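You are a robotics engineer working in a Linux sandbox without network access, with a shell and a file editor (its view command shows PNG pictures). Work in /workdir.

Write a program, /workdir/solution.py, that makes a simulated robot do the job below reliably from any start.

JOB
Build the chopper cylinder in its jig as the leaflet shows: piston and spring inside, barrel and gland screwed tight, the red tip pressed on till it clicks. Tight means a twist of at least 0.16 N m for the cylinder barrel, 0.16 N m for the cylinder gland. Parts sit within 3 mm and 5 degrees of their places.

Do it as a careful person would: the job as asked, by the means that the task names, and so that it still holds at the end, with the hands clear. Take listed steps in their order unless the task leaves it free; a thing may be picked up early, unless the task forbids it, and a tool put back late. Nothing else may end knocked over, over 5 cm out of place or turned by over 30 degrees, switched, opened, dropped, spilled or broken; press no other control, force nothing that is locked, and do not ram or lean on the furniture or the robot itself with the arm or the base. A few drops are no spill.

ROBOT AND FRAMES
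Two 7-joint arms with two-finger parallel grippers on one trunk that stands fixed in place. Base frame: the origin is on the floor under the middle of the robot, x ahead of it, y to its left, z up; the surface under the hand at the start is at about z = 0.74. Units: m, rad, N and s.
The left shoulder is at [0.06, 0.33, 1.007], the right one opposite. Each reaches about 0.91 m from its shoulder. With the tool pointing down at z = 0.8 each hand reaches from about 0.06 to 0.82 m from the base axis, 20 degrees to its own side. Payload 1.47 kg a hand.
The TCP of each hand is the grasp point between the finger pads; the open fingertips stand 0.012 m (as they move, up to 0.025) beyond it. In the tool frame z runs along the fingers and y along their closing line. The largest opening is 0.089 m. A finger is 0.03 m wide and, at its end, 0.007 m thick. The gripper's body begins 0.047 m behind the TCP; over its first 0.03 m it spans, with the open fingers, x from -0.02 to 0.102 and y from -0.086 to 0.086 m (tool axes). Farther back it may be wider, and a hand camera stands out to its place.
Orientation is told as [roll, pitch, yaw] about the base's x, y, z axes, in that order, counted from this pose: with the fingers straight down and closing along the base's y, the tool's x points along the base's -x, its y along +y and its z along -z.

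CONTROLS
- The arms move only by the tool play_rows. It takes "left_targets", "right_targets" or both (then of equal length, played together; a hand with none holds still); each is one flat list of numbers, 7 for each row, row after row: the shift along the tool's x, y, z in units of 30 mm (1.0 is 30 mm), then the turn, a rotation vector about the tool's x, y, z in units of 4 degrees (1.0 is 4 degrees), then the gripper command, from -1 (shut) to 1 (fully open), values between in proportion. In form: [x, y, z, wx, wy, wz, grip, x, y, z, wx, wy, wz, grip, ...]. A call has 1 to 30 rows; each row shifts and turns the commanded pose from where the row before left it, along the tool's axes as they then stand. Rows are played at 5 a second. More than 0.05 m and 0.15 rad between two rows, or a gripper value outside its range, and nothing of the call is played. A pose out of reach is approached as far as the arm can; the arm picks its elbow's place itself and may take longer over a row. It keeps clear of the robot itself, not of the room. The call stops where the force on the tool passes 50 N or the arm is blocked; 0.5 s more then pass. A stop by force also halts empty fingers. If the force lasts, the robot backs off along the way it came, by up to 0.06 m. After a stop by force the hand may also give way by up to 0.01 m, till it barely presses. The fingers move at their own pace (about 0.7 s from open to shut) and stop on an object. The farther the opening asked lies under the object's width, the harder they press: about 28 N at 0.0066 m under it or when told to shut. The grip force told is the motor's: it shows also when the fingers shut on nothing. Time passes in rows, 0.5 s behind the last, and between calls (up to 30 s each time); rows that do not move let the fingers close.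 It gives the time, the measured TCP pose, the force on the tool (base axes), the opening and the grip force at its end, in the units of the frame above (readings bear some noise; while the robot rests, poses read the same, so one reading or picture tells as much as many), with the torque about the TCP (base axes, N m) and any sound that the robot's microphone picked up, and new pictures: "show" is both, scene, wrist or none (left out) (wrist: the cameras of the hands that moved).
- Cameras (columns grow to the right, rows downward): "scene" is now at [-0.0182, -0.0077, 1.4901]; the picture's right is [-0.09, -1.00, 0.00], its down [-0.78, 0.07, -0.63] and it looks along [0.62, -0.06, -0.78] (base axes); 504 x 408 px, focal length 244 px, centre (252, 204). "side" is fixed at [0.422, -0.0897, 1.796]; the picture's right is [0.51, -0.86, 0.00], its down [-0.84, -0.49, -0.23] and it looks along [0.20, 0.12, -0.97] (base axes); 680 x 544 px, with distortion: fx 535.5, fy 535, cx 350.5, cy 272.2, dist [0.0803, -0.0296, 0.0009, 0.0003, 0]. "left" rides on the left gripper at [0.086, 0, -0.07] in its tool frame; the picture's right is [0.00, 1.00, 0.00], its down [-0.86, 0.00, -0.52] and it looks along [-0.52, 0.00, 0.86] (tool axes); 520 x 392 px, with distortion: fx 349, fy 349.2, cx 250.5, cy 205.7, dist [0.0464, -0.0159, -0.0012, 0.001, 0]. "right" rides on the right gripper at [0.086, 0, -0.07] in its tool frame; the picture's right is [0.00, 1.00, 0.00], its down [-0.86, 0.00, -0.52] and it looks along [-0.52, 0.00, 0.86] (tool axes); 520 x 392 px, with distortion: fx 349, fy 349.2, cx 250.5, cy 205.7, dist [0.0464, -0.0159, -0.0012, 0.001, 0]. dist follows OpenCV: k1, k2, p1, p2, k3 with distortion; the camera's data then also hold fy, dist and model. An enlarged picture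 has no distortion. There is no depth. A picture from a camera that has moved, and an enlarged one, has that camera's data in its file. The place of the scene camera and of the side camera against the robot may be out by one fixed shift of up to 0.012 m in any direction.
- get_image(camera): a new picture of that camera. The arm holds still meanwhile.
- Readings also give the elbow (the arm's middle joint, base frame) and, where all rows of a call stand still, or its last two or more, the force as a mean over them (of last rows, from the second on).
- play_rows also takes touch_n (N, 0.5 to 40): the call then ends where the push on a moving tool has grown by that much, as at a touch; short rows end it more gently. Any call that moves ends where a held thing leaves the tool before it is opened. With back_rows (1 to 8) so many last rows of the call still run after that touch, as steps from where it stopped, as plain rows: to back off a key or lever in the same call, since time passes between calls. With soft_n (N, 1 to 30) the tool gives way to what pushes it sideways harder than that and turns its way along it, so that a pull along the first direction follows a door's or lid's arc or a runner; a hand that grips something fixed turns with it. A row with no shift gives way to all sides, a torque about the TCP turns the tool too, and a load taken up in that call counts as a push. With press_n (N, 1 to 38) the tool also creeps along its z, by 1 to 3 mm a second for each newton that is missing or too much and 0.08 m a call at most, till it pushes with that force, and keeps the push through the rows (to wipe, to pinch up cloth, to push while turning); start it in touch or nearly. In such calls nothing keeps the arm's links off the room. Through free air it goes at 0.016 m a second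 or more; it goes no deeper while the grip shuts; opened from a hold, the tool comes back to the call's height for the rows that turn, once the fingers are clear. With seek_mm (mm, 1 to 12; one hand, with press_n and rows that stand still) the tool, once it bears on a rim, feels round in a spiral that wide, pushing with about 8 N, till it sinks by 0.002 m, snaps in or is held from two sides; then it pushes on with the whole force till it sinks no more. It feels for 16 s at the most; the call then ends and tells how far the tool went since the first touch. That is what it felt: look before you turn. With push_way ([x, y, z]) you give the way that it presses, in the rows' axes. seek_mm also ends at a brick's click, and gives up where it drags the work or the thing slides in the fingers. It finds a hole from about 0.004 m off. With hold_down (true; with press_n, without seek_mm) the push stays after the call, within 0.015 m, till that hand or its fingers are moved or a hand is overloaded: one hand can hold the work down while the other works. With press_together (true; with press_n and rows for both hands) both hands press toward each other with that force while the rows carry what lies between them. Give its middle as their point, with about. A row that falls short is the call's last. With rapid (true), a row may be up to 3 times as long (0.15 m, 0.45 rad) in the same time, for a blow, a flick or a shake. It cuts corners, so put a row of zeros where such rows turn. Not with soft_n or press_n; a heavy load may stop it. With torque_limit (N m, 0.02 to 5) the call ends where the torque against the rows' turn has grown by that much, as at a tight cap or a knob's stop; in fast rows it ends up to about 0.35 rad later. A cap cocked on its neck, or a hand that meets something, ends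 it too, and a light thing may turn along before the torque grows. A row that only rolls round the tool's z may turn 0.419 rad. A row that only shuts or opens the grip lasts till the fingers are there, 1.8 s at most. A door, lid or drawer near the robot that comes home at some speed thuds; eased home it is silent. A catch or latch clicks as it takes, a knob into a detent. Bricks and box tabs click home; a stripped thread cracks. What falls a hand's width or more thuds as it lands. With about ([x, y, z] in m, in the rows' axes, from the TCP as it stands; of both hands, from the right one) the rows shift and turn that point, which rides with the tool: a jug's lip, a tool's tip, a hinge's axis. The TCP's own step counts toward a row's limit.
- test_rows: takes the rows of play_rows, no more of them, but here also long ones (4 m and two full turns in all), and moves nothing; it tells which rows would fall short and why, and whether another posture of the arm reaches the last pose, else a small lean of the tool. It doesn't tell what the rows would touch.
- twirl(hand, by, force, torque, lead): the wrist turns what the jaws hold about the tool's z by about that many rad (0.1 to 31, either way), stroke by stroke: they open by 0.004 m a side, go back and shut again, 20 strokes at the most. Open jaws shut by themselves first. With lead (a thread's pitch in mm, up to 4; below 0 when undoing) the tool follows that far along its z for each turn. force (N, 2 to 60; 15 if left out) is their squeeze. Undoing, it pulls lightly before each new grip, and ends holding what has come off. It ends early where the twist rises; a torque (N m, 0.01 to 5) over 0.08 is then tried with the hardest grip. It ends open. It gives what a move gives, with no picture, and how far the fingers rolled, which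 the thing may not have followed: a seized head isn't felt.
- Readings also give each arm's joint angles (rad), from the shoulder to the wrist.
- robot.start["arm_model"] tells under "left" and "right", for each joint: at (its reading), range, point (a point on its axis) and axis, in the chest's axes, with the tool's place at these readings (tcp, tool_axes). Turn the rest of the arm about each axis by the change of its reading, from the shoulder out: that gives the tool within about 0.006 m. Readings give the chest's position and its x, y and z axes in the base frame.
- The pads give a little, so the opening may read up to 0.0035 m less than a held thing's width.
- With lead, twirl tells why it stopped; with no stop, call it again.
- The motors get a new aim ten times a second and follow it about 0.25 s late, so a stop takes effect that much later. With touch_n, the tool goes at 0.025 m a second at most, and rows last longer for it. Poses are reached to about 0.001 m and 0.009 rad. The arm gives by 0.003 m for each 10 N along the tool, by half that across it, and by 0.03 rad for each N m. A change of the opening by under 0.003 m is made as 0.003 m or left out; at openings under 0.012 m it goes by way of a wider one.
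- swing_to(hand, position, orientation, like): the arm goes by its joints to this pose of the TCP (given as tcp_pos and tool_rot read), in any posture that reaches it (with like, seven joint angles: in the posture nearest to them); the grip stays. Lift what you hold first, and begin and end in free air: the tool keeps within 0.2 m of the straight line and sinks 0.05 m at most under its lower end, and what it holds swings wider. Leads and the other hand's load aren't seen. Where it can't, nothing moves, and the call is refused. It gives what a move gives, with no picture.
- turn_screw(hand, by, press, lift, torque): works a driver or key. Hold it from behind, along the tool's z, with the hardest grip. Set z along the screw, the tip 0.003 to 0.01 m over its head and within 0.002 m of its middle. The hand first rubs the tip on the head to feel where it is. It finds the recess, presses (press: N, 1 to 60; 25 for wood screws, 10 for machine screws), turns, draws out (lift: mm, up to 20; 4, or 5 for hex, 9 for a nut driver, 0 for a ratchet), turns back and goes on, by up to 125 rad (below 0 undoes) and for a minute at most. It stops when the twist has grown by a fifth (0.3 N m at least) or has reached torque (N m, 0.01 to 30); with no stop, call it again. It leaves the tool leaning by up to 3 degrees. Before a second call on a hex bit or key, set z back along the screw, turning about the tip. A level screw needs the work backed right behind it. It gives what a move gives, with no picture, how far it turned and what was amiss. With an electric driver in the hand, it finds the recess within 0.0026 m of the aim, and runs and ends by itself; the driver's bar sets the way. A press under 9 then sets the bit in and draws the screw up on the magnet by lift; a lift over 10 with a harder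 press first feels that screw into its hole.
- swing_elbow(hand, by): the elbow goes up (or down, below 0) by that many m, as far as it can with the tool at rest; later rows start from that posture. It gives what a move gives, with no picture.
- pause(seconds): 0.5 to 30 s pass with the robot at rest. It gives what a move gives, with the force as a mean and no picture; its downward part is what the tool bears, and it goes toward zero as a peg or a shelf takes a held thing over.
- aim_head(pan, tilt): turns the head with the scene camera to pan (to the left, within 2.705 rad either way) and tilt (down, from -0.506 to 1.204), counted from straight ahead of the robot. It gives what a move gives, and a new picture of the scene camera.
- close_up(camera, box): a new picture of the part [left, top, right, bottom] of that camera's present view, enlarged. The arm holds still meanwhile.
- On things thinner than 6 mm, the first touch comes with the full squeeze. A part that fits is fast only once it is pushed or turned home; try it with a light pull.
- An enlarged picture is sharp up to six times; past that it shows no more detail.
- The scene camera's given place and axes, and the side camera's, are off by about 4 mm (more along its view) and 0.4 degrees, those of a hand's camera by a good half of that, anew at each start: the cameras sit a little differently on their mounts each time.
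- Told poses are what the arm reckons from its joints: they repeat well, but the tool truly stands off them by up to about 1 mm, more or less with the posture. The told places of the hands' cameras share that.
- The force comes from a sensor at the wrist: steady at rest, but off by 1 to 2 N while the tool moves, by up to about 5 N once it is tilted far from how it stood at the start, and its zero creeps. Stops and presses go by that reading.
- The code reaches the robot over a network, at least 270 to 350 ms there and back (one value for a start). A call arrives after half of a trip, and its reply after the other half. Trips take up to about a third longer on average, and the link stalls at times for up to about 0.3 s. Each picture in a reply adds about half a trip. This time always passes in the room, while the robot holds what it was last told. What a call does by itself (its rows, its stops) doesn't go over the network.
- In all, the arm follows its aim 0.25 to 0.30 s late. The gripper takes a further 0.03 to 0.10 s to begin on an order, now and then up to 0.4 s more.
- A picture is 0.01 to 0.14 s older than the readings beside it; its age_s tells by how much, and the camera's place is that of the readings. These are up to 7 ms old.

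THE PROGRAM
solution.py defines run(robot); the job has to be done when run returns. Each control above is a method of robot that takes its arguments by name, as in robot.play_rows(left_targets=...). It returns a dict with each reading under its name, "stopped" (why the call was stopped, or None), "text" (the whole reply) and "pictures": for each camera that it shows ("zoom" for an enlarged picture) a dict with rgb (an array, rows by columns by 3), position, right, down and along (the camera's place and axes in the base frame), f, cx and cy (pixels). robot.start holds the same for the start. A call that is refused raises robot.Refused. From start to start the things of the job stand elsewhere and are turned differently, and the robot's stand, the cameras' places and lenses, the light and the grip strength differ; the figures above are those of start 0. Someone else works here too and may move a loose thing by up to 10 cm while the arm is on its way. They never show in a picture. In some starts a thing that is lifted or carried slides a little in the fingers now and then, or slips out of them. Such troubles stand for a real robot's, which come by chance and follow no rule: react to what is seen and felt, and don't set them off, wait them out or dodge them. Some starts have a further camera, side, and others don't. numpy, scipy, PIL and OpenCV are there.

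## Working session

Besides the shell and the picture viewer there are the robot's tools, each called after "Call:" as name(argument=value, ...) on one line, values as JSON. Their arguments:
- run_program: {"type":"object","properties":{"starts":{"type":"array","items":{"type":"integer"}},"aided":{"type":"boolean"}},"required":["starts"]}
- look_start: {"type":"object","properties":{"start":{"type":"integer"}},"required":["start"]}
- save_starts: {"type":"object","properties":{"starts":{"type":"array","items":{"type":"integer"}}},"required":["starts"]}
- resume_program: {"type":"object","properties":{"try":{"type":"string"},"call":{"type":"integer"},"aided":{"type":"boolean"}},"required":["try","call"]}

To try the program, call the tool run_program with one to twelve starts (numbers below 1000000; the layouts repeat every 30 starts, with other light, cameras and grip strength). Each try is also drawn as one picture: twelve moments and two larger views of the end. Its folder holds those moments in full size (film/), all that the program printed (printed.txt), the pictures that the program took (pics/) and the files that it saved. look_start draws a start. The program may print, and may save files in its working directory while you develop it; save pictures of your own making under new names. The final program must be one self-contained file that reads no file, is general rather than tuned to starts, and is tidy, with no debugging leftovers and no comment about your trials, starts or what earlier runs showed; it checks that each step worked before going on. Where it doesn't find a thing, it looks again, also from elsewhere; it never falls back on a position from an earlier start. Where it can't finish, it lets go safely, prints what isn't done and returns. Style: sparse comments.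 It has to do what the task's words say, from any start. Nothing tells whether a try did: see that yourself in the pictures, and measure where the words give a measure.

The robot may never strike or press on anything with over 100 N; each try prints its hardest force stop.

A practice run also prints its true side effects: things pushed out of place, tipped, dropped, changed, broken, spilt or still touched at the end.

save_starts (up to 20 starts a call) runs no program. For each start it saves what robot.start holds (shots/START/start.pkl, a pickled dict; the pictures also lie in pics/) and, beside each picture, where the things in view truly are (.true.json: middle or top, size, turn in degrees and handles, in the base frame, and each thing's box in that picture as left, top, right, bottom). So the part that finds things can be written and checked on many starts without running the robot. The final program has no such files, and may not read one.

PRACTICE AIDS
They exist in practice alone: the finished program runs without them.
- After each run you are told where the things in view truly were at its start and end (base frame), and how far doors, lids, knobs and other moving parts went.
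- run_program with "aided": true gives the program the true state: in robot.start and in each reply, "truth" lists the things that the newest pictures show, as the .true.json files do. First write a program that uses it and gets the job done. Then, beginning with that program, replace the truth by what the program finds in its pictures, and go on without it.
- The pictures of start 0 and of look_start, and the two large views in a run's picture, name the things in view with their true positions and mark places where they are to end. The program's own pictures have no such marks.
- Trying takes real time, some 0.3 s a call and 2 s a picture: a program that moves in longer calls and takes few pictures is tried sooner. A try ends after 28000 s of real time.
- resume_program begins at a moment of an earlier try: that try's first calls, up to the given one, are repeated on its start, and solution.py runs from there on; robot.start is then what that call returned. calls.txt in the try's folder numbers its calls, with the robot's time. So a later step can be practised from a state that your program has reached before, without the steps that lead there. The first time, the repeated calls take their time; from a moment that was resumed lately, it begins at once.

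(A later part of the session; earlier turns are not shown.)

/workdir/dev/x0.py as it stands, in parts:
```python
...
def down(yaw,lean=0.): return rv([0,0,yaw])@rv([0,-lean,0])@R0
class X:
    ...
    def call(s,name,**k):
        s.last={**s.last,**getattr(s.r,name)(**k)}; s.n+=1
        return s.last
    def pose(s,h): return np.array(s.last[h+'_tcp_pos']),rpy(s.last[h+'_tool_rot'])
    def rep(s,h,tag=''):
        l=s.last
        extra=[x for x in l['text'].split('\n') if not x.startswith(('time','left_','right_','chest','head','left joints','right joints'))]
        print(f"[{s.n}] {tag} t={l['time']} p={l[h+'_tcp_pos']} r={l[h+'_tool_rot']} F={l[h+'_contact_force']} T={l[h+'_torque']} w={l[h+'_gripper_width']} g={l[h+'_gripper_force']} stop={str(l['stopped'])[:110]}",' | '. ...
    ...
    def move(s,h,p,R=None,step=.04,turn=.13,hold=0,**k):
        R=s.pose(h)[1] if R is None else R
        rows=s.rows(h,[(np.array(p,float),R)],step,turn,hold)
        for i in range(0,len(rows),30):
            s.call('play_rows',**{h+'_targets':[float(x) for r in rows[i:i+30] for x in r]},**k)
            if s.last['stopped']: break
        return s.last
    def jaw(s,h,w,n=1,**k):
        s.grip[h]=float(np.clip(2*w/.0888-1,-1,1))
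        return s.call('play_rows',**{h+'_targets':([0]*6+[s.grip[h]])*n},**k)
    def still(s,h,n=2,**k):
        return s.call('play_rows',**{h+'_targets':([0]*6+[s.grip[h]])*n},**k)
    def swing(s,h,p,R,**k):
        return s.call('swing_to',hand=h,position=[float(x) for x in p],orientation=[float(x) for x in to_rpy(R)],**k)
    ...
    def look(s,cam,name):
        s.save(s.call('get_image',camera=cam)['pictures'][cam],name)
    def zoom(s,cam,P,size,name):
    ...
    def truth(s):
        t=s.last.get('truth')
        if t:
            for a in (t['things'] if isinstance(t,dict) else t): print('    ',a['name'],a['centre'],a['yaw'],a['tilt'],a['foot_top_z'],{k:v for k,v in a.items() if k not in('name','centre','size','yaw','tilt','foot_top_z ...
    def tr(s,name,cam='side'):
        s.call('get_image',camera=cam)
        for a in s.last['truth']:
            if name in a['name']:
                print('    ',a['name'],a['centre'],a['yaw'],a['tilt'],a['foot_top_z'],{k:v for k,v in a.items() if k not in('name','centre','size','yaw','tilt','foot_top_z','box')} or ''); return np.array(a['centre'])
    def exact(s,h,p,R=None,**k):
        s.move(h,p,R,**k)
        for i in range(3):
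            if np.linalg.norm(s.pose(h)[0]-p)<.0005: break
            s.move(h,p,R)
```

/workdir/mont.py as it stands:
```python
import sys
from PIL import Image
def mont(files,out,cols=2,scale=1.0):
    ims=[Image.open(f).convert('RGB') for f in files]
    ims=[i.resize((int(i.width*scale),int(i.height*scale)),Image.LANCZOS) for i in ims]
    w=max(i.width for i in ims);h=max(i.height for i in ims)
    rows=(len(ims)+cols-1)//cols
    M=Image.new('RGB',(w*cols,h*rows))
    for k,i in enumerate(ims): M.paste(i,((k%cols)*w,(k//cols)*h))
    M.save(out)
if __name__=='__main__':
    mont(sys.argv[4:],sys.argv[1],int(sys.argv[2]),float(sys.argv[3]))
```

View /workdir/m.png

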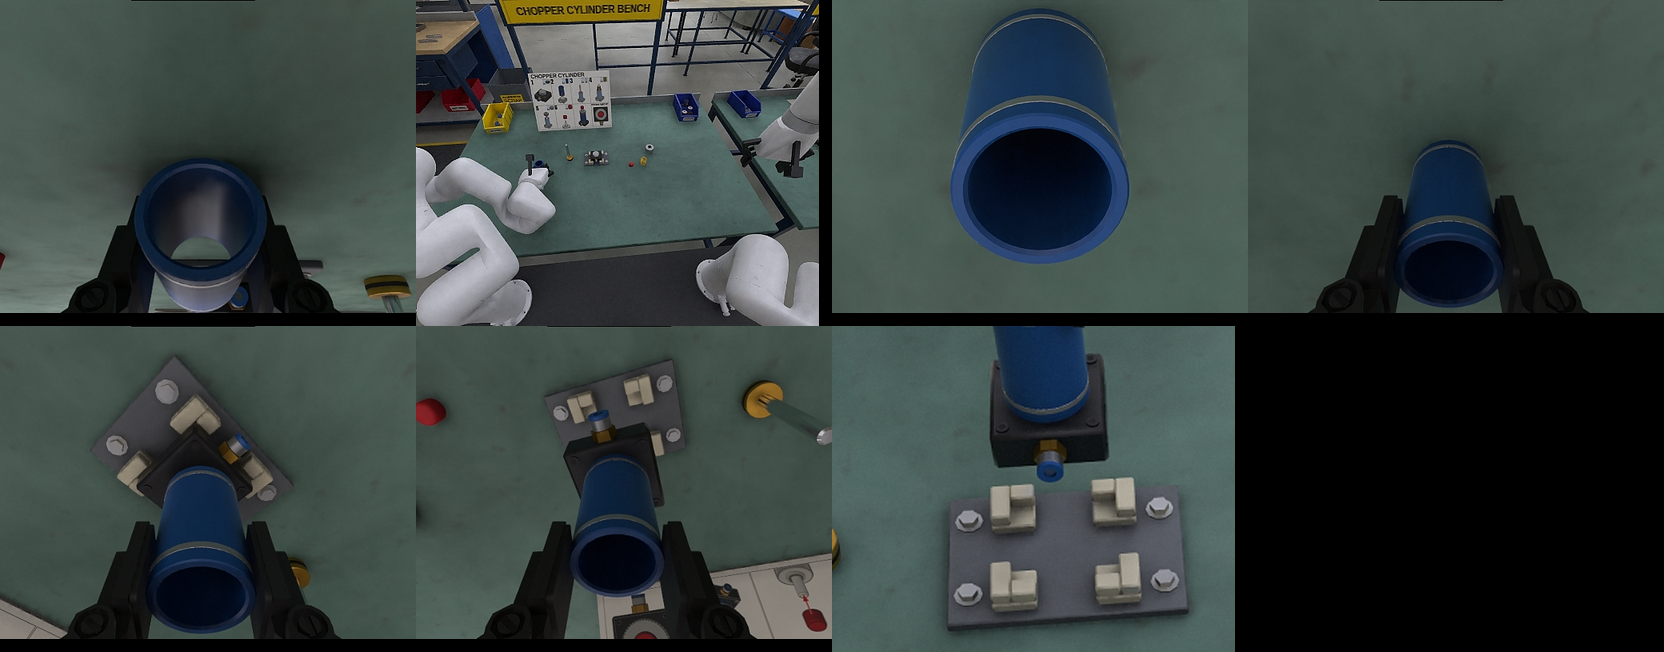

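```bash
cd /workdir/dev; grep -n twirl ../runs/008_start0/calls.txt | tail -2; cat > e4.py <<'E'
def run(robot):
    x=X(robot); h='right'; x.n=0
    F=np.array([.6302,.05,.784]); R=down(0)
    def tw(name,n):
        for i in range(n):
            r=x.call('twirl',hand=h,by=6.28,force=15,torque=.22,lead=1.5); x.rep(h,'twirl'); x.tr(name,h)
            if r['stopped']: break
        x.grip[h]=.7
    tw('gland',6)
    print({k:v for k,v in x.last.items() if k not in ('pictures','text','truth')})
    x.move(h,x.pose(h)[0]+[0,0,.1]); x.look(h,'a9'); x.tr('piston',h)
    T=np.array([.572,-.119,.758])
    x.grip[h]=0; x.swing(h,T+[0,0,.23],R); x.move(h,T+[0,0,.08]); x.zoom(h,T,.06,'b1'); x.exact(h,T+[0,0,.011],R); x.jaw(h,0); x.rep(h,'tip'); x.look(h,'b2')
    off=x.pose(h)[0]-[.572,-.119,.74]
    x.move(h,x.pose(h)[0]+[0,0,.22])
    x.swing(h,[.45,-.15,1.1],down(1.57,1.5)); x.move(h,[.40,-.15,1.15],down(2.4,1.9)); x.zoom('scene',x.pose(h)[0],.12,'b3'); x.swing(h,[.45,-.15,1.1],down(1.57,1.5)); x.swing(h,[.55,-.05,1.05],R)
    x.exact(h,np.array([F[0],F[1],.895])+off); x.rep(h,'over'); x.tr('tip',h)
    x.move(h,np.array([F[0],F[1],.87])+off,step=.002,touch_n=4); x.rep(h,'in'); x.tr('tip',h)
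    for f in (8,12,16,22,30):
        x.still(h,5,press_n=f); x.rep(h,'press'); x.tr('tip',h)
    x.jaw(h,.05); x.move(h,x.pose(h)[0]+[0,0,.08]); x.look(h,'b4'); x.zoom('scene',F+[0,0,.05],.2,'s0'); x.truth()
E
cat x0.py e4.py > ../solution.py
```

```text
46:46 209.2 s twirl
114:114 357.7 s twirl
```

Call:
resume_program(try="008_start0", call=114, aided=true)

```text
start 0: the program ran to its end; ended at 486 s after 44 calls; force stops 0; side effects: none; picture: runs/009_start0/film.png
truly, at the start (base frame, m): piston with rod middle [0.643, 0.183, 0.792], turned 67.0 degrees; return spring middle [0.579, -0.18, 0.758], turned 35.0 degrees; cylinder barrel middle [0.494, 0.024, 0.76], turned -179.0 degrees; cylinder gland middle [0.667, -0.228, 0.753], turned -167.0 degrees; rod tip middle [0.572, -0.119, 0.749], turned 23.0 degrees; cylinder foot middle [0.624, 0.05, 0.768], turned -90.0 degrees
truly, at the end (base frame, m): piston with rod middle [0.629, 0.05, 0.836], turned 74.0 degrees; return spring middle [0.63, 0.051, 0.816], turned 36.0 degrees; cylinder barrel middle [0.63, 0.05, 0.809], turned 126.0 degrees; cylinder gland middle [0.63, 0.05, 0.849], turned -166.0 degrees; rod tip middle [0.645, -0.055, 0.751], turned 22.0 degrees; cylinder foot middle [0.623, 0.05, 0.768], turned -90.0 degrees; leaflet middle [0.961, 0.163, 0.873], turned -90.0 degrees
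 'slides': [False, False, False, False, False, False, False], 'tcp': [0.4264, -0.1791, 0.02], 'tool_axes': [[-1.0, -0.0021, -0.0004], [-0.0021, 1.0, -0.0017], [0.0004, -0.0017, -1.0]]}}, 'taken': ''}
     piston with rod [0.63, 0.05, 0.836] 79.0 0 [0.784, 0.888] 
[13] tip t=440.5 p=[0.5716, -0.1194, 0.7689] r=[0.0, 0.002, 0.002] F=[0.4, -0.4, 0.1] T=[0.06, 0.05, 0.0] w=0.0196 g=27.5 stop=None 
[25] over t=464.9 p=[0.6025, 0.0153, 0.9668] r=[0.002, 0.002, -0.002] F=[0.2, -0.4, 0.1] T=[0.07, 0.03, 0.0] w=0.0196 g=28.3 stop=None right hand out of reach, approached as far as the arm can: row 1 (row 1: joint 1 at its end (1 is at the shoulder); short by 0.03 m and 0.0 rad)
     rod tip [0.603, 0.015, 0.946] 22.0 0 [0.937, 0.955] 
[28] in t=468.9 p=[0.6094, 0.0154, 0.9571] r=[0.009, -0.007, -0.011] F=[0.1, 0.0, 0.3] T=[0.02, 0.02, 0.0] w=0.0196 g=27.9 stop=None right hand out of reach, approached as far as the arm can: row 6 (row 6: joint 1 at its end (1 is at the shoulder); short by 0.003 m and 0.0 rad)
     rod tip [0.609, 0.016, 0.937] 22.0 1 [0.927, 0.946] 
[30] press t=471.2 p=[0.6094, 0.0158, 0.9405] r=[0.009, -0.007, -0.011] F=[0.2, -0.3, 0.0] T=[0.06, 0.02, 0.01] w=0.0196 g=27.5 stop=None 
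     rod tip [0.609, 0.016, 0.92] 22.0 1 [0.911, 0.929] 
[32] press t=473.6 p=[0.6091, 0.0161, 0.916] r=[0.009, -0.007, -0.011] F=[0.1, -0.2, 0.0] T=[0.05, 0.02, -0.01] w=0.0196 g=27.4 stop=None 
     rod tip [0.609, 0.016, 0.896] 21.0 1 [0.887, 0.905] 
[34] press t=475.9 p=[0.6095, 0.0165, 0.8863] r=[0.009, -0.007, -0.011] F=[0.1, -0.7, 0.1] T=[0.13, 0.02, -0.01] w=0.0196 g=27.5 stop=None 
     rod tip [0.61, 0.016, 0.866] 21.0 1 [0.856, 0.875] 
[36] press t=478.2 p=[0.6094, 0.0165, 0.8834] r=[0.021, -0.019, -0.01] F=[-6.7, -8.4, 21.7] T=[0.16, -0.08, 0.04] w=0.0192 g=28.0 stop=None 
     rod tip [0.61, 0.017, 0.863] 21.0 2 [0.854, 0.872] 
[38] press t=480.6 p=[0.6094, 0.0165, 0.8832] r=[0.026, -0.024, -0.011] F=[-9.9, -11.5, 30.2] T=[0.21, -0.14, 0.04] w=0.0192 g=28.1 stop=None 
     rod tip [0.61, 0.017, 0.863] 21.0 2 [0.853, 0.872] 
     piston with rod [0.629, 0.05, 0.836] 74.0 0 [0.784, 0.888] 
     return spring [0.63, 0.051, 0.816] 36.0 0 [0.798, 0.834] 
     cylinder barrel [0.63, 0.05, 0.809] 126.0 0 [0.774, 0.844] 
     cylinder gland [0.63, 0.05, 0.849] -166.0 0 [0.836, 0.862] 
     rod tip [0.645, -0.055, 0.751] 22.0 90 [0.738, 0.764] 
     cylinder foot [0.623, 0.05, 0.768] -90.0 0 [0.752, 0.784] 
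     leaflet [0.961, 0.163, 0.873] -90.0 0 [0.74, 1.005]
```

```bash
cd /workdir/runs; cd $(ls -d */ | tail -1); pwd; head -16 printed.txt | cut -c1-1220; python3 ../../mont.py /workdir/m.png 5 0.72 ../008_start0/a[0-8].png ../008_start0/b0.png a9.png b?.png s0.png
```

```text
/workdir/runs/009_start0
[1] twirl t=387.8 p=[0.6291, 0.0493, 0.8693] r=[-0.014, -0.004, 3.133] F=[-0.1, -0.2, -0.1] T=[0.04, -0.01, -0.01] w=0.064 g=0.0 stop=None fingers rolled: 6.283 | strokes: 4
     cylinder gland [0.63, 0.05, 0.851] -165.0 0 [0.838, 0.863] 
[3] twirl t=426.0 p=[0.6301, 0.05, 0.8686] r=[-0.012, 0.0, -3.112] F=[0.2, -0.3, 0.1] T=[0.07, 0.04, -0.01] w=0.064 g=0.0 stop=the twist at the wrist rose to the torque asked for fingers rolled: 5.463 | strokes: 5 | stopped: the twist at the wrist rose to the torque asked for
     cylinder gland [0.63, 0.05, 0.849] -165.0 0 [0.836, 0.862] 
{'stopped': None, 'time': 426.0, 'left_tcp_pos': [0.2999, 0.45, 1.0504], 'left_tool_rot': [0.002, -0.002, 0.3], 'left_contact_force': [-0.1, 0.1, 0.1], 'left_mean force': [-0.15, 0.11, 0.09], 'left_torque': [-0.02, -0.02, -0.01], 'left_gripper_width': 0.04, 'left_gripper_force': 0.1, 'left_joint angles': [0.932, -1.25, -0.7, 2.342, -0.698, 1.876, -2.416], 'left_elbow': [-0.0712, 0.563, 1.1381], 'right_tcp_pos': [0.6301, 0.05, 0.8686], 'right_tool_rot': [-0.012, 0.0, -3.112], 'right_contact_force': [0.2, -0.3, 0.1], 'right_mean force': [0.22, -0.31, 0.11], 'right_torque': [0.07, 0.04, -0.01], 'right_gripper_width': 0.064, 'right_gripper_force': 0.0, 'right_joint angles': [0.534, 0.876, 0.093, 1.031, -0.063, 1.229, 0.585], 'right_elbow': [0.28, -0.1938, 1.1542], 'chest position': [0.0, -0.0, 1.007], 'chest axes': [[1.0, 0.0, 0.0], [0.0, 1.0, 0.0], [0.0, 0.0, 1.0]], 'head pan, tilt': [-0.093, 0.895], 'fingers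 rolled': 5.463, 'strokes': 5, 'arm_model': {'left': {'at': [0.70302, -0.20961, -0.23108, 2.02807, -0.04957, 1.31772, -2.6529], 'range': [[-3.05433, 3.05433], [-2.02458, 2.05949], [-3.05433, 3.05433], [-0.05236, 3.15905], [-3.05433, 3.05433], [-1.65806, 3.10669], [-3.05433, 3.05433]], 'point': [[0.06
     piston with rod [0.63, 0.05, 0.836] 79.0 0 [0.784, 0.888] 
[13] tip t=440.5 p=[0.5716, -0.1194, 0.7689] r=[0.0, 0.002, 0.002] F=[0.4, -0.4, 0.1] T=[0.06, 0.05, 0.0] w=0.0196 g=27.5 stop=None 
[25] over t=464.9 p=[0.6025, 0.0153, 0.9668] r=[0.002, 0.002, -0.002] F=[0.2, -0.4, 0.1] T=[0.07, 0.03, 0.0] w=0.0196 g=28.3 stop=None right hand out of reach, approached as far as the arm can: row 1 (row 1: joint 1 at its end (1 is at the shoulder); short by 0.03 m and 0.0 rad)
     rod tip [0.603, 0.015, 0.946] 22.0 0 [0.937, 0.955] 
[28] in t=468.9 p=[0.6094, 0.0154, 0.9571] r=[0.009, -0.007, -0.011] F=[0.1, 0.0, 0.3] T=[0.02, 0.02, 0.0] w=0.0196 g=27.9 stop=None right hand out of reach, approached as far as the arm can: row 6 (row 6: joint 1 at its end (1 is at the shoulder); short by 0.003 m and 0.0 rad)
     rod tip [0.609, 0.016, 0.937] 22.0 1 [0.927, 0.946] 
[30] press t=471.2 p=[0.6094, 0.0158, 0.9405] r=[0.009, -0.007, -0.011] F=[0.2, -0.3, 0.0] T=[0.06, 0.02, 0.01] w=0.0196 g=27.5 stop=None 
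     rod tip [0.609, 0.016, 0.92] 22.0 1 [0.911, 0.929] 
[32] press t=473.6 p=[0.6091, 0.0161, 0.916] r=[0.009, -0.007, -0.011] F=[0.1, -0.2, 0.0] T=[0.05, 0.02, -0.01] w=0.0196 g=27.4 stop=None 
     rod tip [0.609, 0.016, 0.896] 21.0 1 [0.887, 0.905] 
[34] press t=475.9 p=[0.6095, 0.0165, 0.8863] r=[0.009, -0.007, -0.011] F=[0.1, -0.7, 0.1] T=[0.13, 0.02, -0.01] w=0.0196 g=27.5 stop=None 
```

View /workdir/m.png

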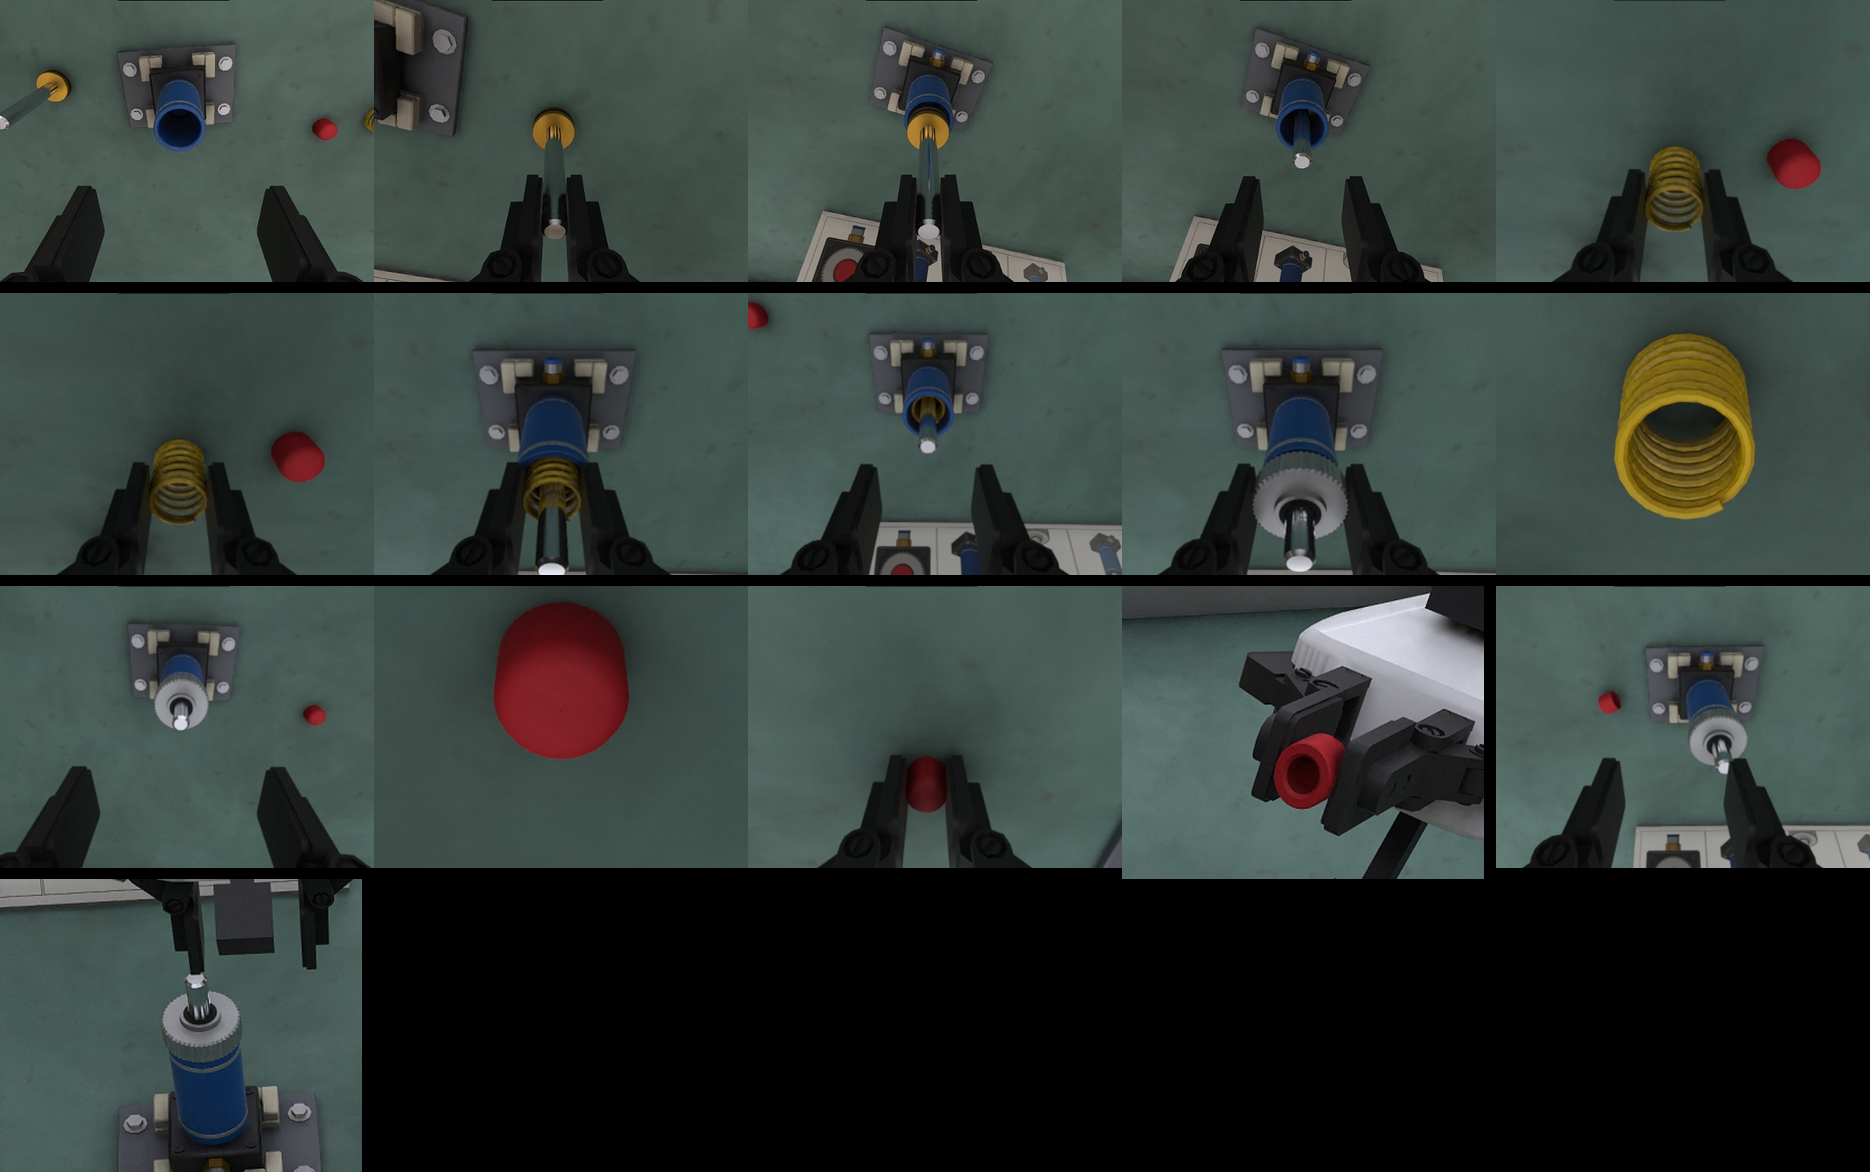

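```bash
cd /workdir/dev; cat > k.py <<'E'
"""Builds the chopper cylinder in its jig: barrel, piston, spring, gland, tip."""
from collections import namedtuple

import cv2
import numpy as np
from scipy.optimize import least_squares
from scipy.spatial.transform import Rotation

UP = np.array([0.0, 0.0, 1.0])
TOOL_DOWN = np.diag([-1.0, 1.0, -1.0])
OPEN = 0.0888


def turn(vector):
    return Rotation.from_rotvec(vector).as_matrix()


def rotvec(matrix):
    return Rotation.from_matrix(matrix).as_rotvec()


def unit(v):
    return v / np.linalg.norm(v)


def heading(angle):
    return np.array([np.cos(angle), np.sin(angle), 0.0])


def tool_axes(yaw, lean=0.0):
    """Tool pointing down and leaning toward yaw; a positive lean lowers the hand's camera."""
    return turn(UP * yaw) @ turn([0.0, -lean, 0.0]) @ TOOL_DOWN


def finger_reach(opening):
    """How far the fingertips stand beyond the TCP; they move on an arc."""
    return np.sqrt(0.055 ** 2 - (opening / 2 - 0.009) ** 2) - 0.030


def hand_spheres(opening):
    """Spheres (x, y, z, radius) in the tool frame that cover fingers, body, camera and wrist."""
    tip, half = finger_reach(opening), opening / 2
    balls = []
    for side in (-1, 1):
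        for x in (-0.0125, 0.0, 0.0125):
            balls += [(x, side * (half + y), tip - z, r) for y, z, r in
                      ((0.0035, 0.003, 0.003), (0.005, 0.013, 0.005), (0.007, 0.025, 0.007))]
        for x in (-0.008, 0.008):
            balls += [(x, side * (half + 0.011), tip - 0.042, 0.013), (x, side * (half + 0.018), tip - 0.062, 0.018)]
        balls += [(0, side * (half / 2 + 0.043), -0.068, 0.024), (0, side * 0.025, -0.10, 0.042)]
        balls += [(x, side * 0.009, z, 0.010) for x in (0.078, 0.096) for z in (-0.066, -0.088)]
    balls += [(0, 0, -0.065, 0.018), (0.06, 0, -0.115, 0.016)]
    balls += [(0, 0, z, 0.048) for z in (-0.14, -0.18, -0.22, -0.26)]
    return np.array(balls)


class Arm:
    """Kinematics of one arm; every method takes and gives a batch."""

    def __init__(self, model, chest):
        self.at = np.array(model["at"])
        self.limits = np.array(model["range"])
        self.points = np.array(model["point"]) + chest
        self.axes = np.array([unit(np.array(a)) for a in model["axis"]])
        self.tcp = np.array(model["tcp"]) + chest
        self.tool = Rotation.from_matrix(np.array(model["tool_axes"]).T).as_matrix()
        self.shoulder = self.points[0]

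    def forward(self, q):
        n = len(q)
        R, t = np.tile(np.eye(3), (n, 1, 1)), np.zeros((n, 3))
        points, axes = np.empty((n, 7, 3)), np.empty((n, 7, 3))
        for i in range(7):
            points[:, i], axes[:, i] = R @ self.points[i] + t, R @ self.axes[i]
            R = R @ turn(np.outer(q[:, i] - self.at[i], self.axes[i]))
            t = points[:, i] - R @ self.points[i]
        return R @ self.tcp + t, R @ self.tool, points, axes

    def seed(self, p, R):
        """Elbow-up postures that face the given tool poses."""
        out = p - 0.2 * R[:, :, 2] - self.shoulder
        q = np.tile([0.0, 0.3, 0.0, 1.8, 0.0, 1.0, 0.0], (len(p), 1))
        q[:, 0] = np.arctan2(out[:, 1], out[:, 0]) * self.axes[0, 2]
        q[:, [1, 3, 5]] = self.bends
        _, now, _, axes = self.forward(q)
        a, b = now[:, :, 1], R[:, :, 1]
        q[:, 6] = np.arctan2(np.sum(np.cross(a, b) * axes[:, 6], 1), np.sum(a * b, 1))
        return q

    bends = (0.3, 1.8, 1.0)

    def inverse(self, p, R, q=None):
        """Joint angles for tool poses, and a cost that is infinite where the arm can't work."""
        q = self.seed(p, R) if q is None else q.copy()
        pull = np.array([0, 0, 1e-4, 0, 0.6e-4, 0, 0])
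        for _ in range(30):
            at, axes_now, points, axes = self.forward(q)
            error = np.hstack([p - at, 0.3 * rotvec(R @ axes_now.transpose(0, 2, 1))])
            Jt = np.concatenate([np.cross(axes, at[:, None] - points), 0.3 * axes], 2)
            A = Jt @ Jt.transpose(0, 2, 1) + np.diag(pull + 3e-4)
            step = np.linalg.solve(A, Jt @ error[:, :, None] - (pull * q)[:, :, None])[:, :, 0]
            q += step * np.minimum(1, 0.4 / (np.abs(step).max(1, keepdims=True) + 1e-9))
        q[:, 6] = (q[:, 6] + np.pi) % (2 * np.pi) - np.pi
        room = np.minimum(q - self.limits[:, 0], self.limits[:, 1] - q).min(1)
        stretch = np.linalg.norm(points[:, 4] - self.shoulder, axis=1)
        elbow_up = points[:, 3, 2] > (self.shoulder[2] + points[:, 4, 2]) / 2
        good = (np.linalg.norm(error, axis=1) < 0.002) & (room > 0.2) & (stretch < 0.642) & elbow_up
        cost = (np.maximum(0, stretch - 0.625) / 0.017) ** 2 + 2 * np.maximum(0, 0.5 - room)
        cost += 0.5 * q[:, 2] ** 2 + 0.3 * q[:, 4] ** 2
        return q, np.where(good, cost, np.inf)

    def spheres(self, q, balls):
        """Centres and radii of the spheres that cover the forearm and the given tool-frame spheres."""
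        p, R, points, _ = self.forward(q)
        hand = p[:, None] + balls[:, :3] @ R.transpose(0, 2, 1)
        elbow, wrist, flange = points[:, 3], points[:, 4], p - 0.25 * R[:, :, 2]
        links = [wrist + (elbow - wrist) * s for s in (0, 0.2, 0.4, 0.6, 0.8, 1)] + [(wrist + flange) / 2]
        return np.concatenate([hand, np.stack(links, 1)], 1), np.r_[balls[:, 3], [0.055] * 4, 0.07, 0.07, 0.055]
E
cat > t1.py <<'E'
exec(open('k.py').read())
import pickle,time
np.set_printoptions(precision=3,suppress=True,linewidth=200)
for s in (0,3,2):
  d=pickle.load(open(f'../shots/{s}/start.pkl','rb'))
  for h in ('left','right'):
    A=Arm(d['arm_model'][h],np.array(d['chest position']))
    print(h,A.at,A.axes[0])
    if s==0:
        q=np.array([[-0.867, 0.607, 1.107, 2.737, 0.374, -1.175, -0.593]] if h=='left' else [[0.534, 0.876, 0.093, 1.031, -0.063, 1.229, 0.585]])
        print(A.forward(q)[0])
    yaws=np.radians(np.arange(0,360,45.))
    for P,l in (([.63,.05,.85],0),([.73,-.05,.87],-.12),([.55,.2*np.sign(A.shoulder[1]),.78],-1.05)):
        R=np.array([tool_axes(y,l) for y in yaws]);p=np.tile(P,(len(R),1))
        q,c=A.inverse(p,R)
        if s==0: print(np.c_[np.degrees(yaws),q,c][np.isfinite(c)])
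        else: print(c)
t=time.time();A.inverse(np.tile(p,(150,1)),np.tile(R,(150,1,1)));print(time.time()-t)
E
python3 t1.py
```

```text
left [ 0.703 -0.21  -0.231  2.028 -0.05   1.318 -2.653] [ 0.  0. -1.]
[[0.551 0.299 0.9  ]]
[[  0.      0.457   0.676   0.      1.424   0.      1.042  -2.685   0.261]
 [ 45.      0.457   0.676   0.      1.423   0.      1.042  -1.9     0.   ]
 [ 90.      0.457   0.676   0.      1.423   0.      1.042  -1.114   0.   ]
 [135.      0.456   0.676   0.      1.423   0.      1.042  -0.329   0.   ]
 [180.      0.456   0.676   0.      1.424   0.      1.042   0.456   0.   ]
 [225.      0.456   0.676   0.      1.424   0.      1.042   1.242   0.   ]
 [270.      0.457   0.676   0.      1.424   0.      1.042   2.027   0.   ]
 [315.      0.457   0.676   0.      1.424   0.      1.042   2.813   0.517]]
[]
[[ 45.     -0.176   1.027   0.205   1.252   0.498   1.692  -2.509   0.095]
 [ 90.     -0.4     0.643   0.319   2.009   1.053   1.041  -2.509   0.383]
 [135.      0.004   0.378   0.054   2.408   2.212   0.793  -2.827   2.015]
 [180.      0.71    0.758  -0.233   2.547   0.415  -1.11    0.238   0.079]
 [225.      0.863   0.534  -0.279   2.184  -1.399   0.91    2.608   0.732]
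 [270.      0.797   0.88   -0.249   1.548  -0.636   1.451   2.467   0.152]]
right [ 1.429 -0.464 -0.864  2.139 -0.36   1.333 -2.435] [0. 0. 1.]
[[0.63  0.051 0.869]]
[[  0.      0.588   0.897   0.      1.045   0.      1.2    -2.554   0.   ]
 [ 90.      0.588   0.898   0.      1.044   0.      1.2     2.159   0.   ]
 [135.      0.588   0.898   0.      1.043   0.      1.2     1.373   0.   ]
 [180.      0.588   0.898   0.      1.043   0.      1.2     0.588   0.   ]
 [225.      0.588   0.898   0.      1.044   0.      1.2    -0.197   0.   ]
 [270.      0.588   0.897   0.      1.044   0.      1.2    -0.983   0.   ]
 [315.      0.588   0.897   0.      1.045   0.      1.2    -1.768   0.   ]]
[[180.      0.419   0.983  -0.019   0.865  -0.034   1.184   0.421   0.145]
 [225.      0.373   0.982   0.019   0.866   0.034   1.183  -0.414   0.14 ]]
[[ 90.      0.797   0.88   -0.249   1.548  -0.636   1.451   2.467   0.152]
 [135.      0.864   0.534  -0.279   2.183  -1.398   0.91    2.608   0.732]
 [180.      0.71    0.758  -0.233   2.547   0.415  -1.11    0.238   0.079]
 [225.      0.004   0.378   0.054   2.409   2.212   0.793  -2.828   2.016]
 [270.     -0.4     0.643   0.319   2.01    1.053   1.041  -2.509   0.383]
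 [315.     -0.176   1.027   0.205   1.253   0.498   1.693  -2.509   0.095]]
left [-0.478 -0.275 -0.411  2.211 -0.118  1.187  2.309] [ 0.  0. -1.]
[0.261 0.    0.    0.    0.    0.    0.    0.517]
[inf inf inf inf inf inf inf inf]
[  inf 0.095 0.383 2.016 0.078 0.733 0.153   inf]
right [ 1.05  -0.358 -0.365  2.007 -0.127  1.471 -2.423] [0. 0. 1.]
[ 0. inf  0.  0.  0.  0.  0.  0.]
[  inf   inf   inf   inf 0.142 0.139   inf   inf]
[  inf   inf 0.152 0.733 0.079 2.017 0.383 0.095]
left [ 1.066 -0.423 -0.39   2.045 -0.157  1.492 -2.422] [ 0.  0. -1.]
[0.262 0.    0.    0.    0.    0.    0.    0.516]
[inf inf inf inf inf inf inf inf]
[  inf 0.095 0.383 2.015 0.078 0.734 0.153   inf]
right [-1.013 -0.265  0.116  1.975  0.031  1.43   2.237] [0. 0. 1.]
[ 0. inf  0.  0.  0.  0.  0.  0.]
[  inf   inf   inf   inf 0.148 0.147   inf   inf]
[  inf   inf 0.152 0.732 0.079 2.016 0.383 0.095]
0.0955345630645752
```

```bash
cd /workdir/dev; cat > e5.py <<'E'
def run(robot):
    x=X(robot)
    A={h:Arm(robot.start['arm_model'][h],np.array([0,0,1.007])) for h in('left','right')}
    def go(h,p,R):
        q,c=A[h].inverse(np.array([p],float),np.array([R])); 
        x.swing(h,p,R,like=[float(v) for v in q[0]]); x.rep(h,'go'); print('    ',q[0].round(2),c,x.last[h+'_joint angles'])
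    T={t['name']:t for t in robot.start['truth']}
    go('right',[.25,-.55,1.0],down(0)); go('left',[.25,.55,1.0],down(0.2+np.pi/2))
    x.look('scene','s0')
    if T['rod tip']['centre'][0]>.55:
        h='left'; R=down(.3)
        go(h,[.572,-.119,.85],R); x.grip[h]=0
        x.exact(h,np.array([.572,-.119,.7685]),R); x.jaw(h,0); x.rep(h,'tip')
        x.move(h,[.572,-.119,.9]); x.move(h,[.643,.183,.9]); x.exact(h,np.array([.643,.183,.878]))
        x.move(h,[.643,.183,.85],step=.002,touch_n=4); x.rep(h,'touch'); x.tr('tip',h)
        for f in (6,10,14,18,24,30,36):
            x.still(h,6,press_n=f); x.rep(h,'press %d'%f); x.tr('tip',h)
        x.jaw(h,.05); x.move(h,x.pose(h)[0]+[0,0,.04]); x.tr('tip',h)
        x.jaw(h,0); x.move(h,x.pose(h)[0]-[0,0,.05],step=.002,touch_n=3); x.rep(h,'top')
        x.still(h,6,press_n=36); x.rep(h,'press'); x.tr('tip',h)
        x.move(h,x.pose(h)[0]+[0,0,.06]); x.move(h,[.63,.05,.9]); x.move(h,[.63,.05,.82]); x.move(h,[.63,.05,.80],step=.002,touch_n=3); x.rep(h,'boss')
        x.still(h,3); x.rep(h,'boss')
        x.move(h,[.63,.05,.9]); x.zoom('scene',[.643,.183,.8],.15,'s1')
        return
    h='left'; B=np.array([.576,.165,.76]); R=down(np.radians(4),.52)
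    x.jaw(h,.066); go(h,B-.08*R[:,2],R)
    x.move(h,B-.009*R[:,2],R,step=.02,touch_n=5); x.jaw(h,0); x.rep(h,'shut')
    p,R=x.pose(h); off=R.T@(B-p); x.move(h,p+[0,0,.2])
    S=np.array([.50,.06,.775]); R2=down(np.radians(180-32),.52-np.pi/2)
    go(h,S+[0,0,.12]-R2@off,R2); x.move(h,S+[0,0,.01]-R2@off,R2); x.look('scene','a1')
    x.move(h,S+[0,0,-.004]-R2@off,R2,step=.002,touch_n=3); x.rep(h,'touch'); x.jaw(h,.07)
    x.move(h,x.pose(h)[0]-.07*R2[:,2]+[0,0,.02]); x.move(h,x.pose(h)[0]+[0,0,.12]); B=x.tr('barrel',h)
    go(h,[.25,.55,1.0],down(0.2+np.pi/2))
    h='right'; lean=-.15; y0=np.radians(203); R=down(y0,lean); ref=np.array([0,0,.014])
    go(h,B+[0,0,.021]-R@ref-.08*R[:,2],R); x.exact(h,B+[0,0,.021]-R@ref,R); x.jaw(h,0); x.rep(h,'shut')
    x.move(h,x.pose(h)[0]+[0,0,.06]); F=np.array([.73,-.05,.784])
    R=down(y0+.6,lean)
    x.move(h,F+[0,0,.066]-R@ref,R); x.exact(h,F+[0,0,.062]-R@ref,R); x.rep(h,'over'); x.tr('barrel',h)
    x.move(h,F+[0,0,.045]-R@ref,R,step=.002,touch_n=3); x.rep(h,'touch'); x.tr('barrel',h)
    G=np.r_[F[:2],(x.pose(h)[0]+R@ref)[2]]
    def arc(a,b,z0,z1,step,**k):
        n=int(np.ceil(abs(b-a)/step)); path=[]
        for i in range(1,n+1):
            R=down(y0+a+(b-a)*i/n,lean); path.append((np.r_[G[:2],z0+(z1-z0)*i/n]-R@ref,R))
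        rows=x.rows(h,path,turn=.149)
        return x.call('play_rows',**{h+'_targets':[float(v) for r in rows for v in r]},**k)
    for i in range(24):
        r=arc(.6,-.6,G[2],G[2]-.0003,.1,torque_limit=.1); x.rep(h,'stroke')
        if r['stopped']: break
        G[2]-=.0003
        x.jaw(h,.048); arc(-.6,.6,G[2],G[2],.14); x.jaw(h,0)
        if i%4==0: x.tr('barrel',h)
    x.tr('barrel',h)
    a=np.arctan2(-x.pose(h)[1][1,0],-x.pose(h)[1][0,0])%(2*np.pi)-y0
    x.jaw(h,.048); arc(a,.6,G[2],G[2],.14); x.jaw(h,0); x.rep(h,'regrip'); a=.6
    for i in range(24):
        arc(a,a-.05,G[2],G[2],.025); a-=.05; x.rep(h,'step')
        if i%3==2: x.tr('barrel',h)
    x.truth()
E
cat k.py x0.py e5.py | sed 's/^UP = /UP = /' > ../solution.py
```

```text
(no output)
```

Call:
run_program(starts=[0,21], aided=true)

```text
start 0: the program ran to its end; ended at 70 s after 45 calls; force stops 1, the hardest at 72 N; side effects: chopper piston is still touched; chopper tip is still touched; picture: runs/010_start0/film.png
truly, at the start (base frame, m): piston with rod middle [0.643, 0.183, 0.792], turned 67.0 degrees; return spring middle [0.579, -0.18, 0.758], turned 35.0 degrees; cylinder barrel middle [0.494, 0.024, 0.76], turned -179.0 degrees; cylinder gland middle [0.667, -0.228, 0.753], turned -167.0 degrees; rod tip middle [0.572, -0.119, 0.749], turned 23.0 degrees; cylinder foot middle [0.624, 0.05, 0.768], turned -90.0 degrees
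truly, at the end (base frame, m): piston with rod middle [0.631, 0.05, 0.888], turned 74.0 degrees; return spring middle [0.579, -0.18, 0.758], turned 35.0 degrees; cylinder barrel middle [0.494, 0.024, 0.76], turned -179.0 degrees; cylinder gland middle [0.667, -0.228, 0.753], turned -167.0 degrees; rod tip middle [0.631, 0.051, 0.939], turned 32.0 degrees; cylinder foot middle [0.623, 0.049, 0.768], turned -90.0 degrees; leaflet middle [0.961, 0.163, 0.873], turned -90.0 degrees
ed in row 8 (left hand): the force on the tool changed by as much as was asked; the commanded pose now li 
     rod tip [0.644, 0.184, 0.849] 23.0 1 [0.84, 0.858] 
[17] press 6 t=33.2 p=[0.6451, 0.1829, 0.8675] r=[-0.002, -0.002, 0.298] F=[-1.2, 0.7, 6.4] T=[-0.02, 0.01, 0.0] w=0.022 g=28.1 stop=None 
     rod tip [0.646, 0.183, 0.849] 23.0 1 [0.84, 0.858] 
[19] press 10 t=35.8 p=[0.6452, 0.1824, 0.8668] r=[-0.004, -0.005, 0.299] F=[-1.6, 0.8, 9.9] T=[0.0, 0.01, 0.0] w=0.022 g=27.7 stop=None 
     rod tip [0.646, 0.183, 0.848] 23.0 1 [0.839, 0.857] 
[21] press 14 t=38.3 p=[0.6462, 0.1823, 0.8658] r=[-0.004, -0.009, 0.3] F=[-2.2, 1.0, 13.7] T=[0.02, -0.02, 0.01] w=0.022 g=27.7 stop=None 
     rod tip [0.647, 0.183, 0.847] 23.0 1 [0.838, 0.856] 
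[23] press 18 t=40.9 p=[0.6469, 0.1823, 0.8619] r=[-0.005, -0.011, 0.299] F=[-2.8, 1.4, 17.5] T=[0.04, 0.08, 0.0] w=0.022 g=28.0 stop=None heard: snap
     rod tip [0.648, 0.183, 0.843] 23.0 1 [0.834, 0.852] 
[25] press 24 t=43.4 p=[0.6496, 0.1817, 0.8616] r=[-0.01, -0.019, 0.298] F=[-2.7, 1.0, 24.3] T=[0.03, 0.04, -0.02] w=0.022 g=27.8 stop=None 
     rod tip [0.651, 0.182, 0.843] 24.0 2 [0.834, 0.853] 
[27] press 30 t=45.9 p=[0.649, 0.182, 0.8532] r=[-0.009, -0.019, 0.297] F=[-2.9, 1.1, 24.2] T=[0.08, 0.03, -0.06] w=0.0216 g=28.2 stop=None 
     rod tip [0.649, 0.182, 0.843] 26.0 2 [0.834, 0.853] 
[29] press 36 t=48.5 p=[0.6503, 0.1815, 0.8398] r=[-0.01, -0.021, 0.299] F=[-3.4, 1.0, 27.4] T=[0.11, 0.07, -0.01] w=0.0209 g=28.0 stop=None 
     rod tip [0.649, 0.181, 0.843] 32.0 2 [0.834, 0.853] 
     rod tip [0.647, 0.181, 0.843] 32.0 1 [0.834, 0.852] 
[35] top t=55.7 p=[0.644, 0.1822, 0.8567] r=[0.0, 0.003, 0.298] F=[0.2, -0.3, -0.1] T=[-0.03, -0.07, -0.01] w=0.0216 g=28.1 stop=stopped in row 3 (left hand): the force on the tool changed by as much as was asked; the commanded pose now li 
[36] press t=57.8 p=[0.652, 0.1803, 0.8562] r=[-0.016, -0.026, 0.3] F=[-3.5, 0.1, 33.9] T=[0.09, 0.01, 0.02] w=0.0211 g=27.4 stop=None 
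     rod tip [0.655, 0.181, 0.844] 32.0 2 [0.834, 0.853] 
[41] boss t=65.1 p=[0.6359, 0.0466, 0.8485] r=[-0.01, -0.012, 0.3] F=[0.0, 0.1, 0.1] T=[0.01, -0.05, 0.0] w=0.0116 g=27.6 stop=stopped in row 3 (left hand): the force on the tool changed by as much as was asked; the commanded pose now li stops so far: 1, the hardest at 72 N
[42] boss t=66.5 p=[0.6359, 0.0466, 0.8485] r=[-0.008, -0.012, 0.3] F=[-0.1, 0.2, 0.0] T=[0.02, -0.04, 0.0] w=0.0116 g=27.8 stop=None stops so far: 1, the hardest at 72 N

start 21: the program crashed; ended at 21 s after 9 calls; force stops 0; side effects: chopper barrel is still touched; picture: runs/010_start21/film.png
truly, at the start (base frame, m): piston with rod middle [0.635, 0.271, 0.792], turned -57.0 degrees; return spring middle [0.747, -0.16, 0.758], turned 133.0 degrees; cylinder barrel middle [0.576, 0.165, 0.76], turned -176.0 degrees; cylinder gland middle [0.63, -0.039, 0.753], turned 136.0 degrees; rod tip middle [0.522, -0.24, 0.749], turned -150.0 degrees; cylinder foot middle [0.723, -0.05, 0.768], turned -90.0 degrees
truly, at the end (base frame, m): piston with rod middle [0.635, 0.271, 0.792], turned -57.0 degrees; return spring middle [0.747, -0.16, 0.758], turned 133.0 degrees; cylinder barrel middle [0.576, 0.165, 0.959], turned 92.0 degrees; cylinder gland middle [0.63, -0.039, 0.753], turned 136.0 degrees; rod tip middle [0.522, -0.24, 0.749], turned -150.0 degrees; cylinder foot middle [0.723, -0.05, 0.768], turned -90.0 degrees
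[1] go t=6.2 p=[0.2498, -0.5502, 0.9999] r=[0.002, -0.002, 0.0] F=[0.0, 0.0, 0.1] T=[-0.01, 0.01, -0.01] w=0.0889 g=0.0 stop=None 
     [-0.86 -0.65  0.    2.52 -0.    1.28  2.28] [5.09965027e-09] [-0.859, -0.649, -0.002, 2.515, 0.002, 1.276, 2.279]
[2] go t=8.9 p=[0.2493, 0.55, 0.9997] r=[-0.002, -0.002, 1.775] F=[0.2, 0.3, -0.3] T=[-0.05, 0.02, 0.0] w=0.0889 g=0.1 stop=None 
     [-0.86 -0.65  0.    2.52 -0.    1.28 -2.23] [4.29436529e-10] [-0.805, -0.653, -0.045, 2.519, -0.028, 1.274, -2.197]
[5] go t=13.3 p=[0.5361, 0.162, 0.8292] r=[0.0, -0.522, 0.07] F=[0.0, 0.7, 0.1] T=[-0.11, 0.0, -0.06] w=0.0659 g=0.1 stop=None 
     [ 0.52  0.19 -0.23  2.4  -1.06  0.16 -1.75] [0.36102779] [0.494, 0.187, -0.208, 2.393, -1.098, 0.161, -1.714]
[7] shut t=18.6 p=[0.5714, 0.1654, 0.7688] r=[0.0, -0.52, 0.07] F=[-0.1, -0.2, 2.7] T=[0.01, -0.06, -0.01] w=0.04 g=28.3 stop=None 
Traceback (most recent call last):
  File "solution.py", line 219, in run
    go(h,S+[0,0,.12]-R2@off,R2); x.move(h,S+[0,0,.01]-R2@off,R2); x.look('scene','a1')
    ~~^^^^^^^^^^^^^^^^^^^^^^^^^
  File "solution.py", line 195, in go
    x.swing(h,p,R,like=[float(v) for v in q[0]]); x.rep(h,'go'); print('    ',q[0].round(2),c,x.last[h+'_joint angles'])
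    ~~~~~~~^^^^^^^^^^^^^^^^^^^^^^^^^^^^^^^^^^^^^
  File "solution.py", line 160, in swing
    return s.call('swing_to',hand=h,position=[float(x) for x in p],orientation=[float(x) for x in to_rpy(R)],**k)
           ~~~~~~^^^^^^^^^^^^^^^^^^^^^^^^^^^^^^^^^^^^^^^^^^^^^^^^^^^^^^^^^^^^^^^^^^^^^^^^^^^^^^^^^^^^^^^^^^^^^^^^
  File "solution.py", line 130, in call
    s.last={**s.last,**getattr(s.r,name)(**k)}; s.n+=1
                       ~~~~~~~~~~~~~~~~~^^^^^
Refused: it found no way there; nothing moved
```

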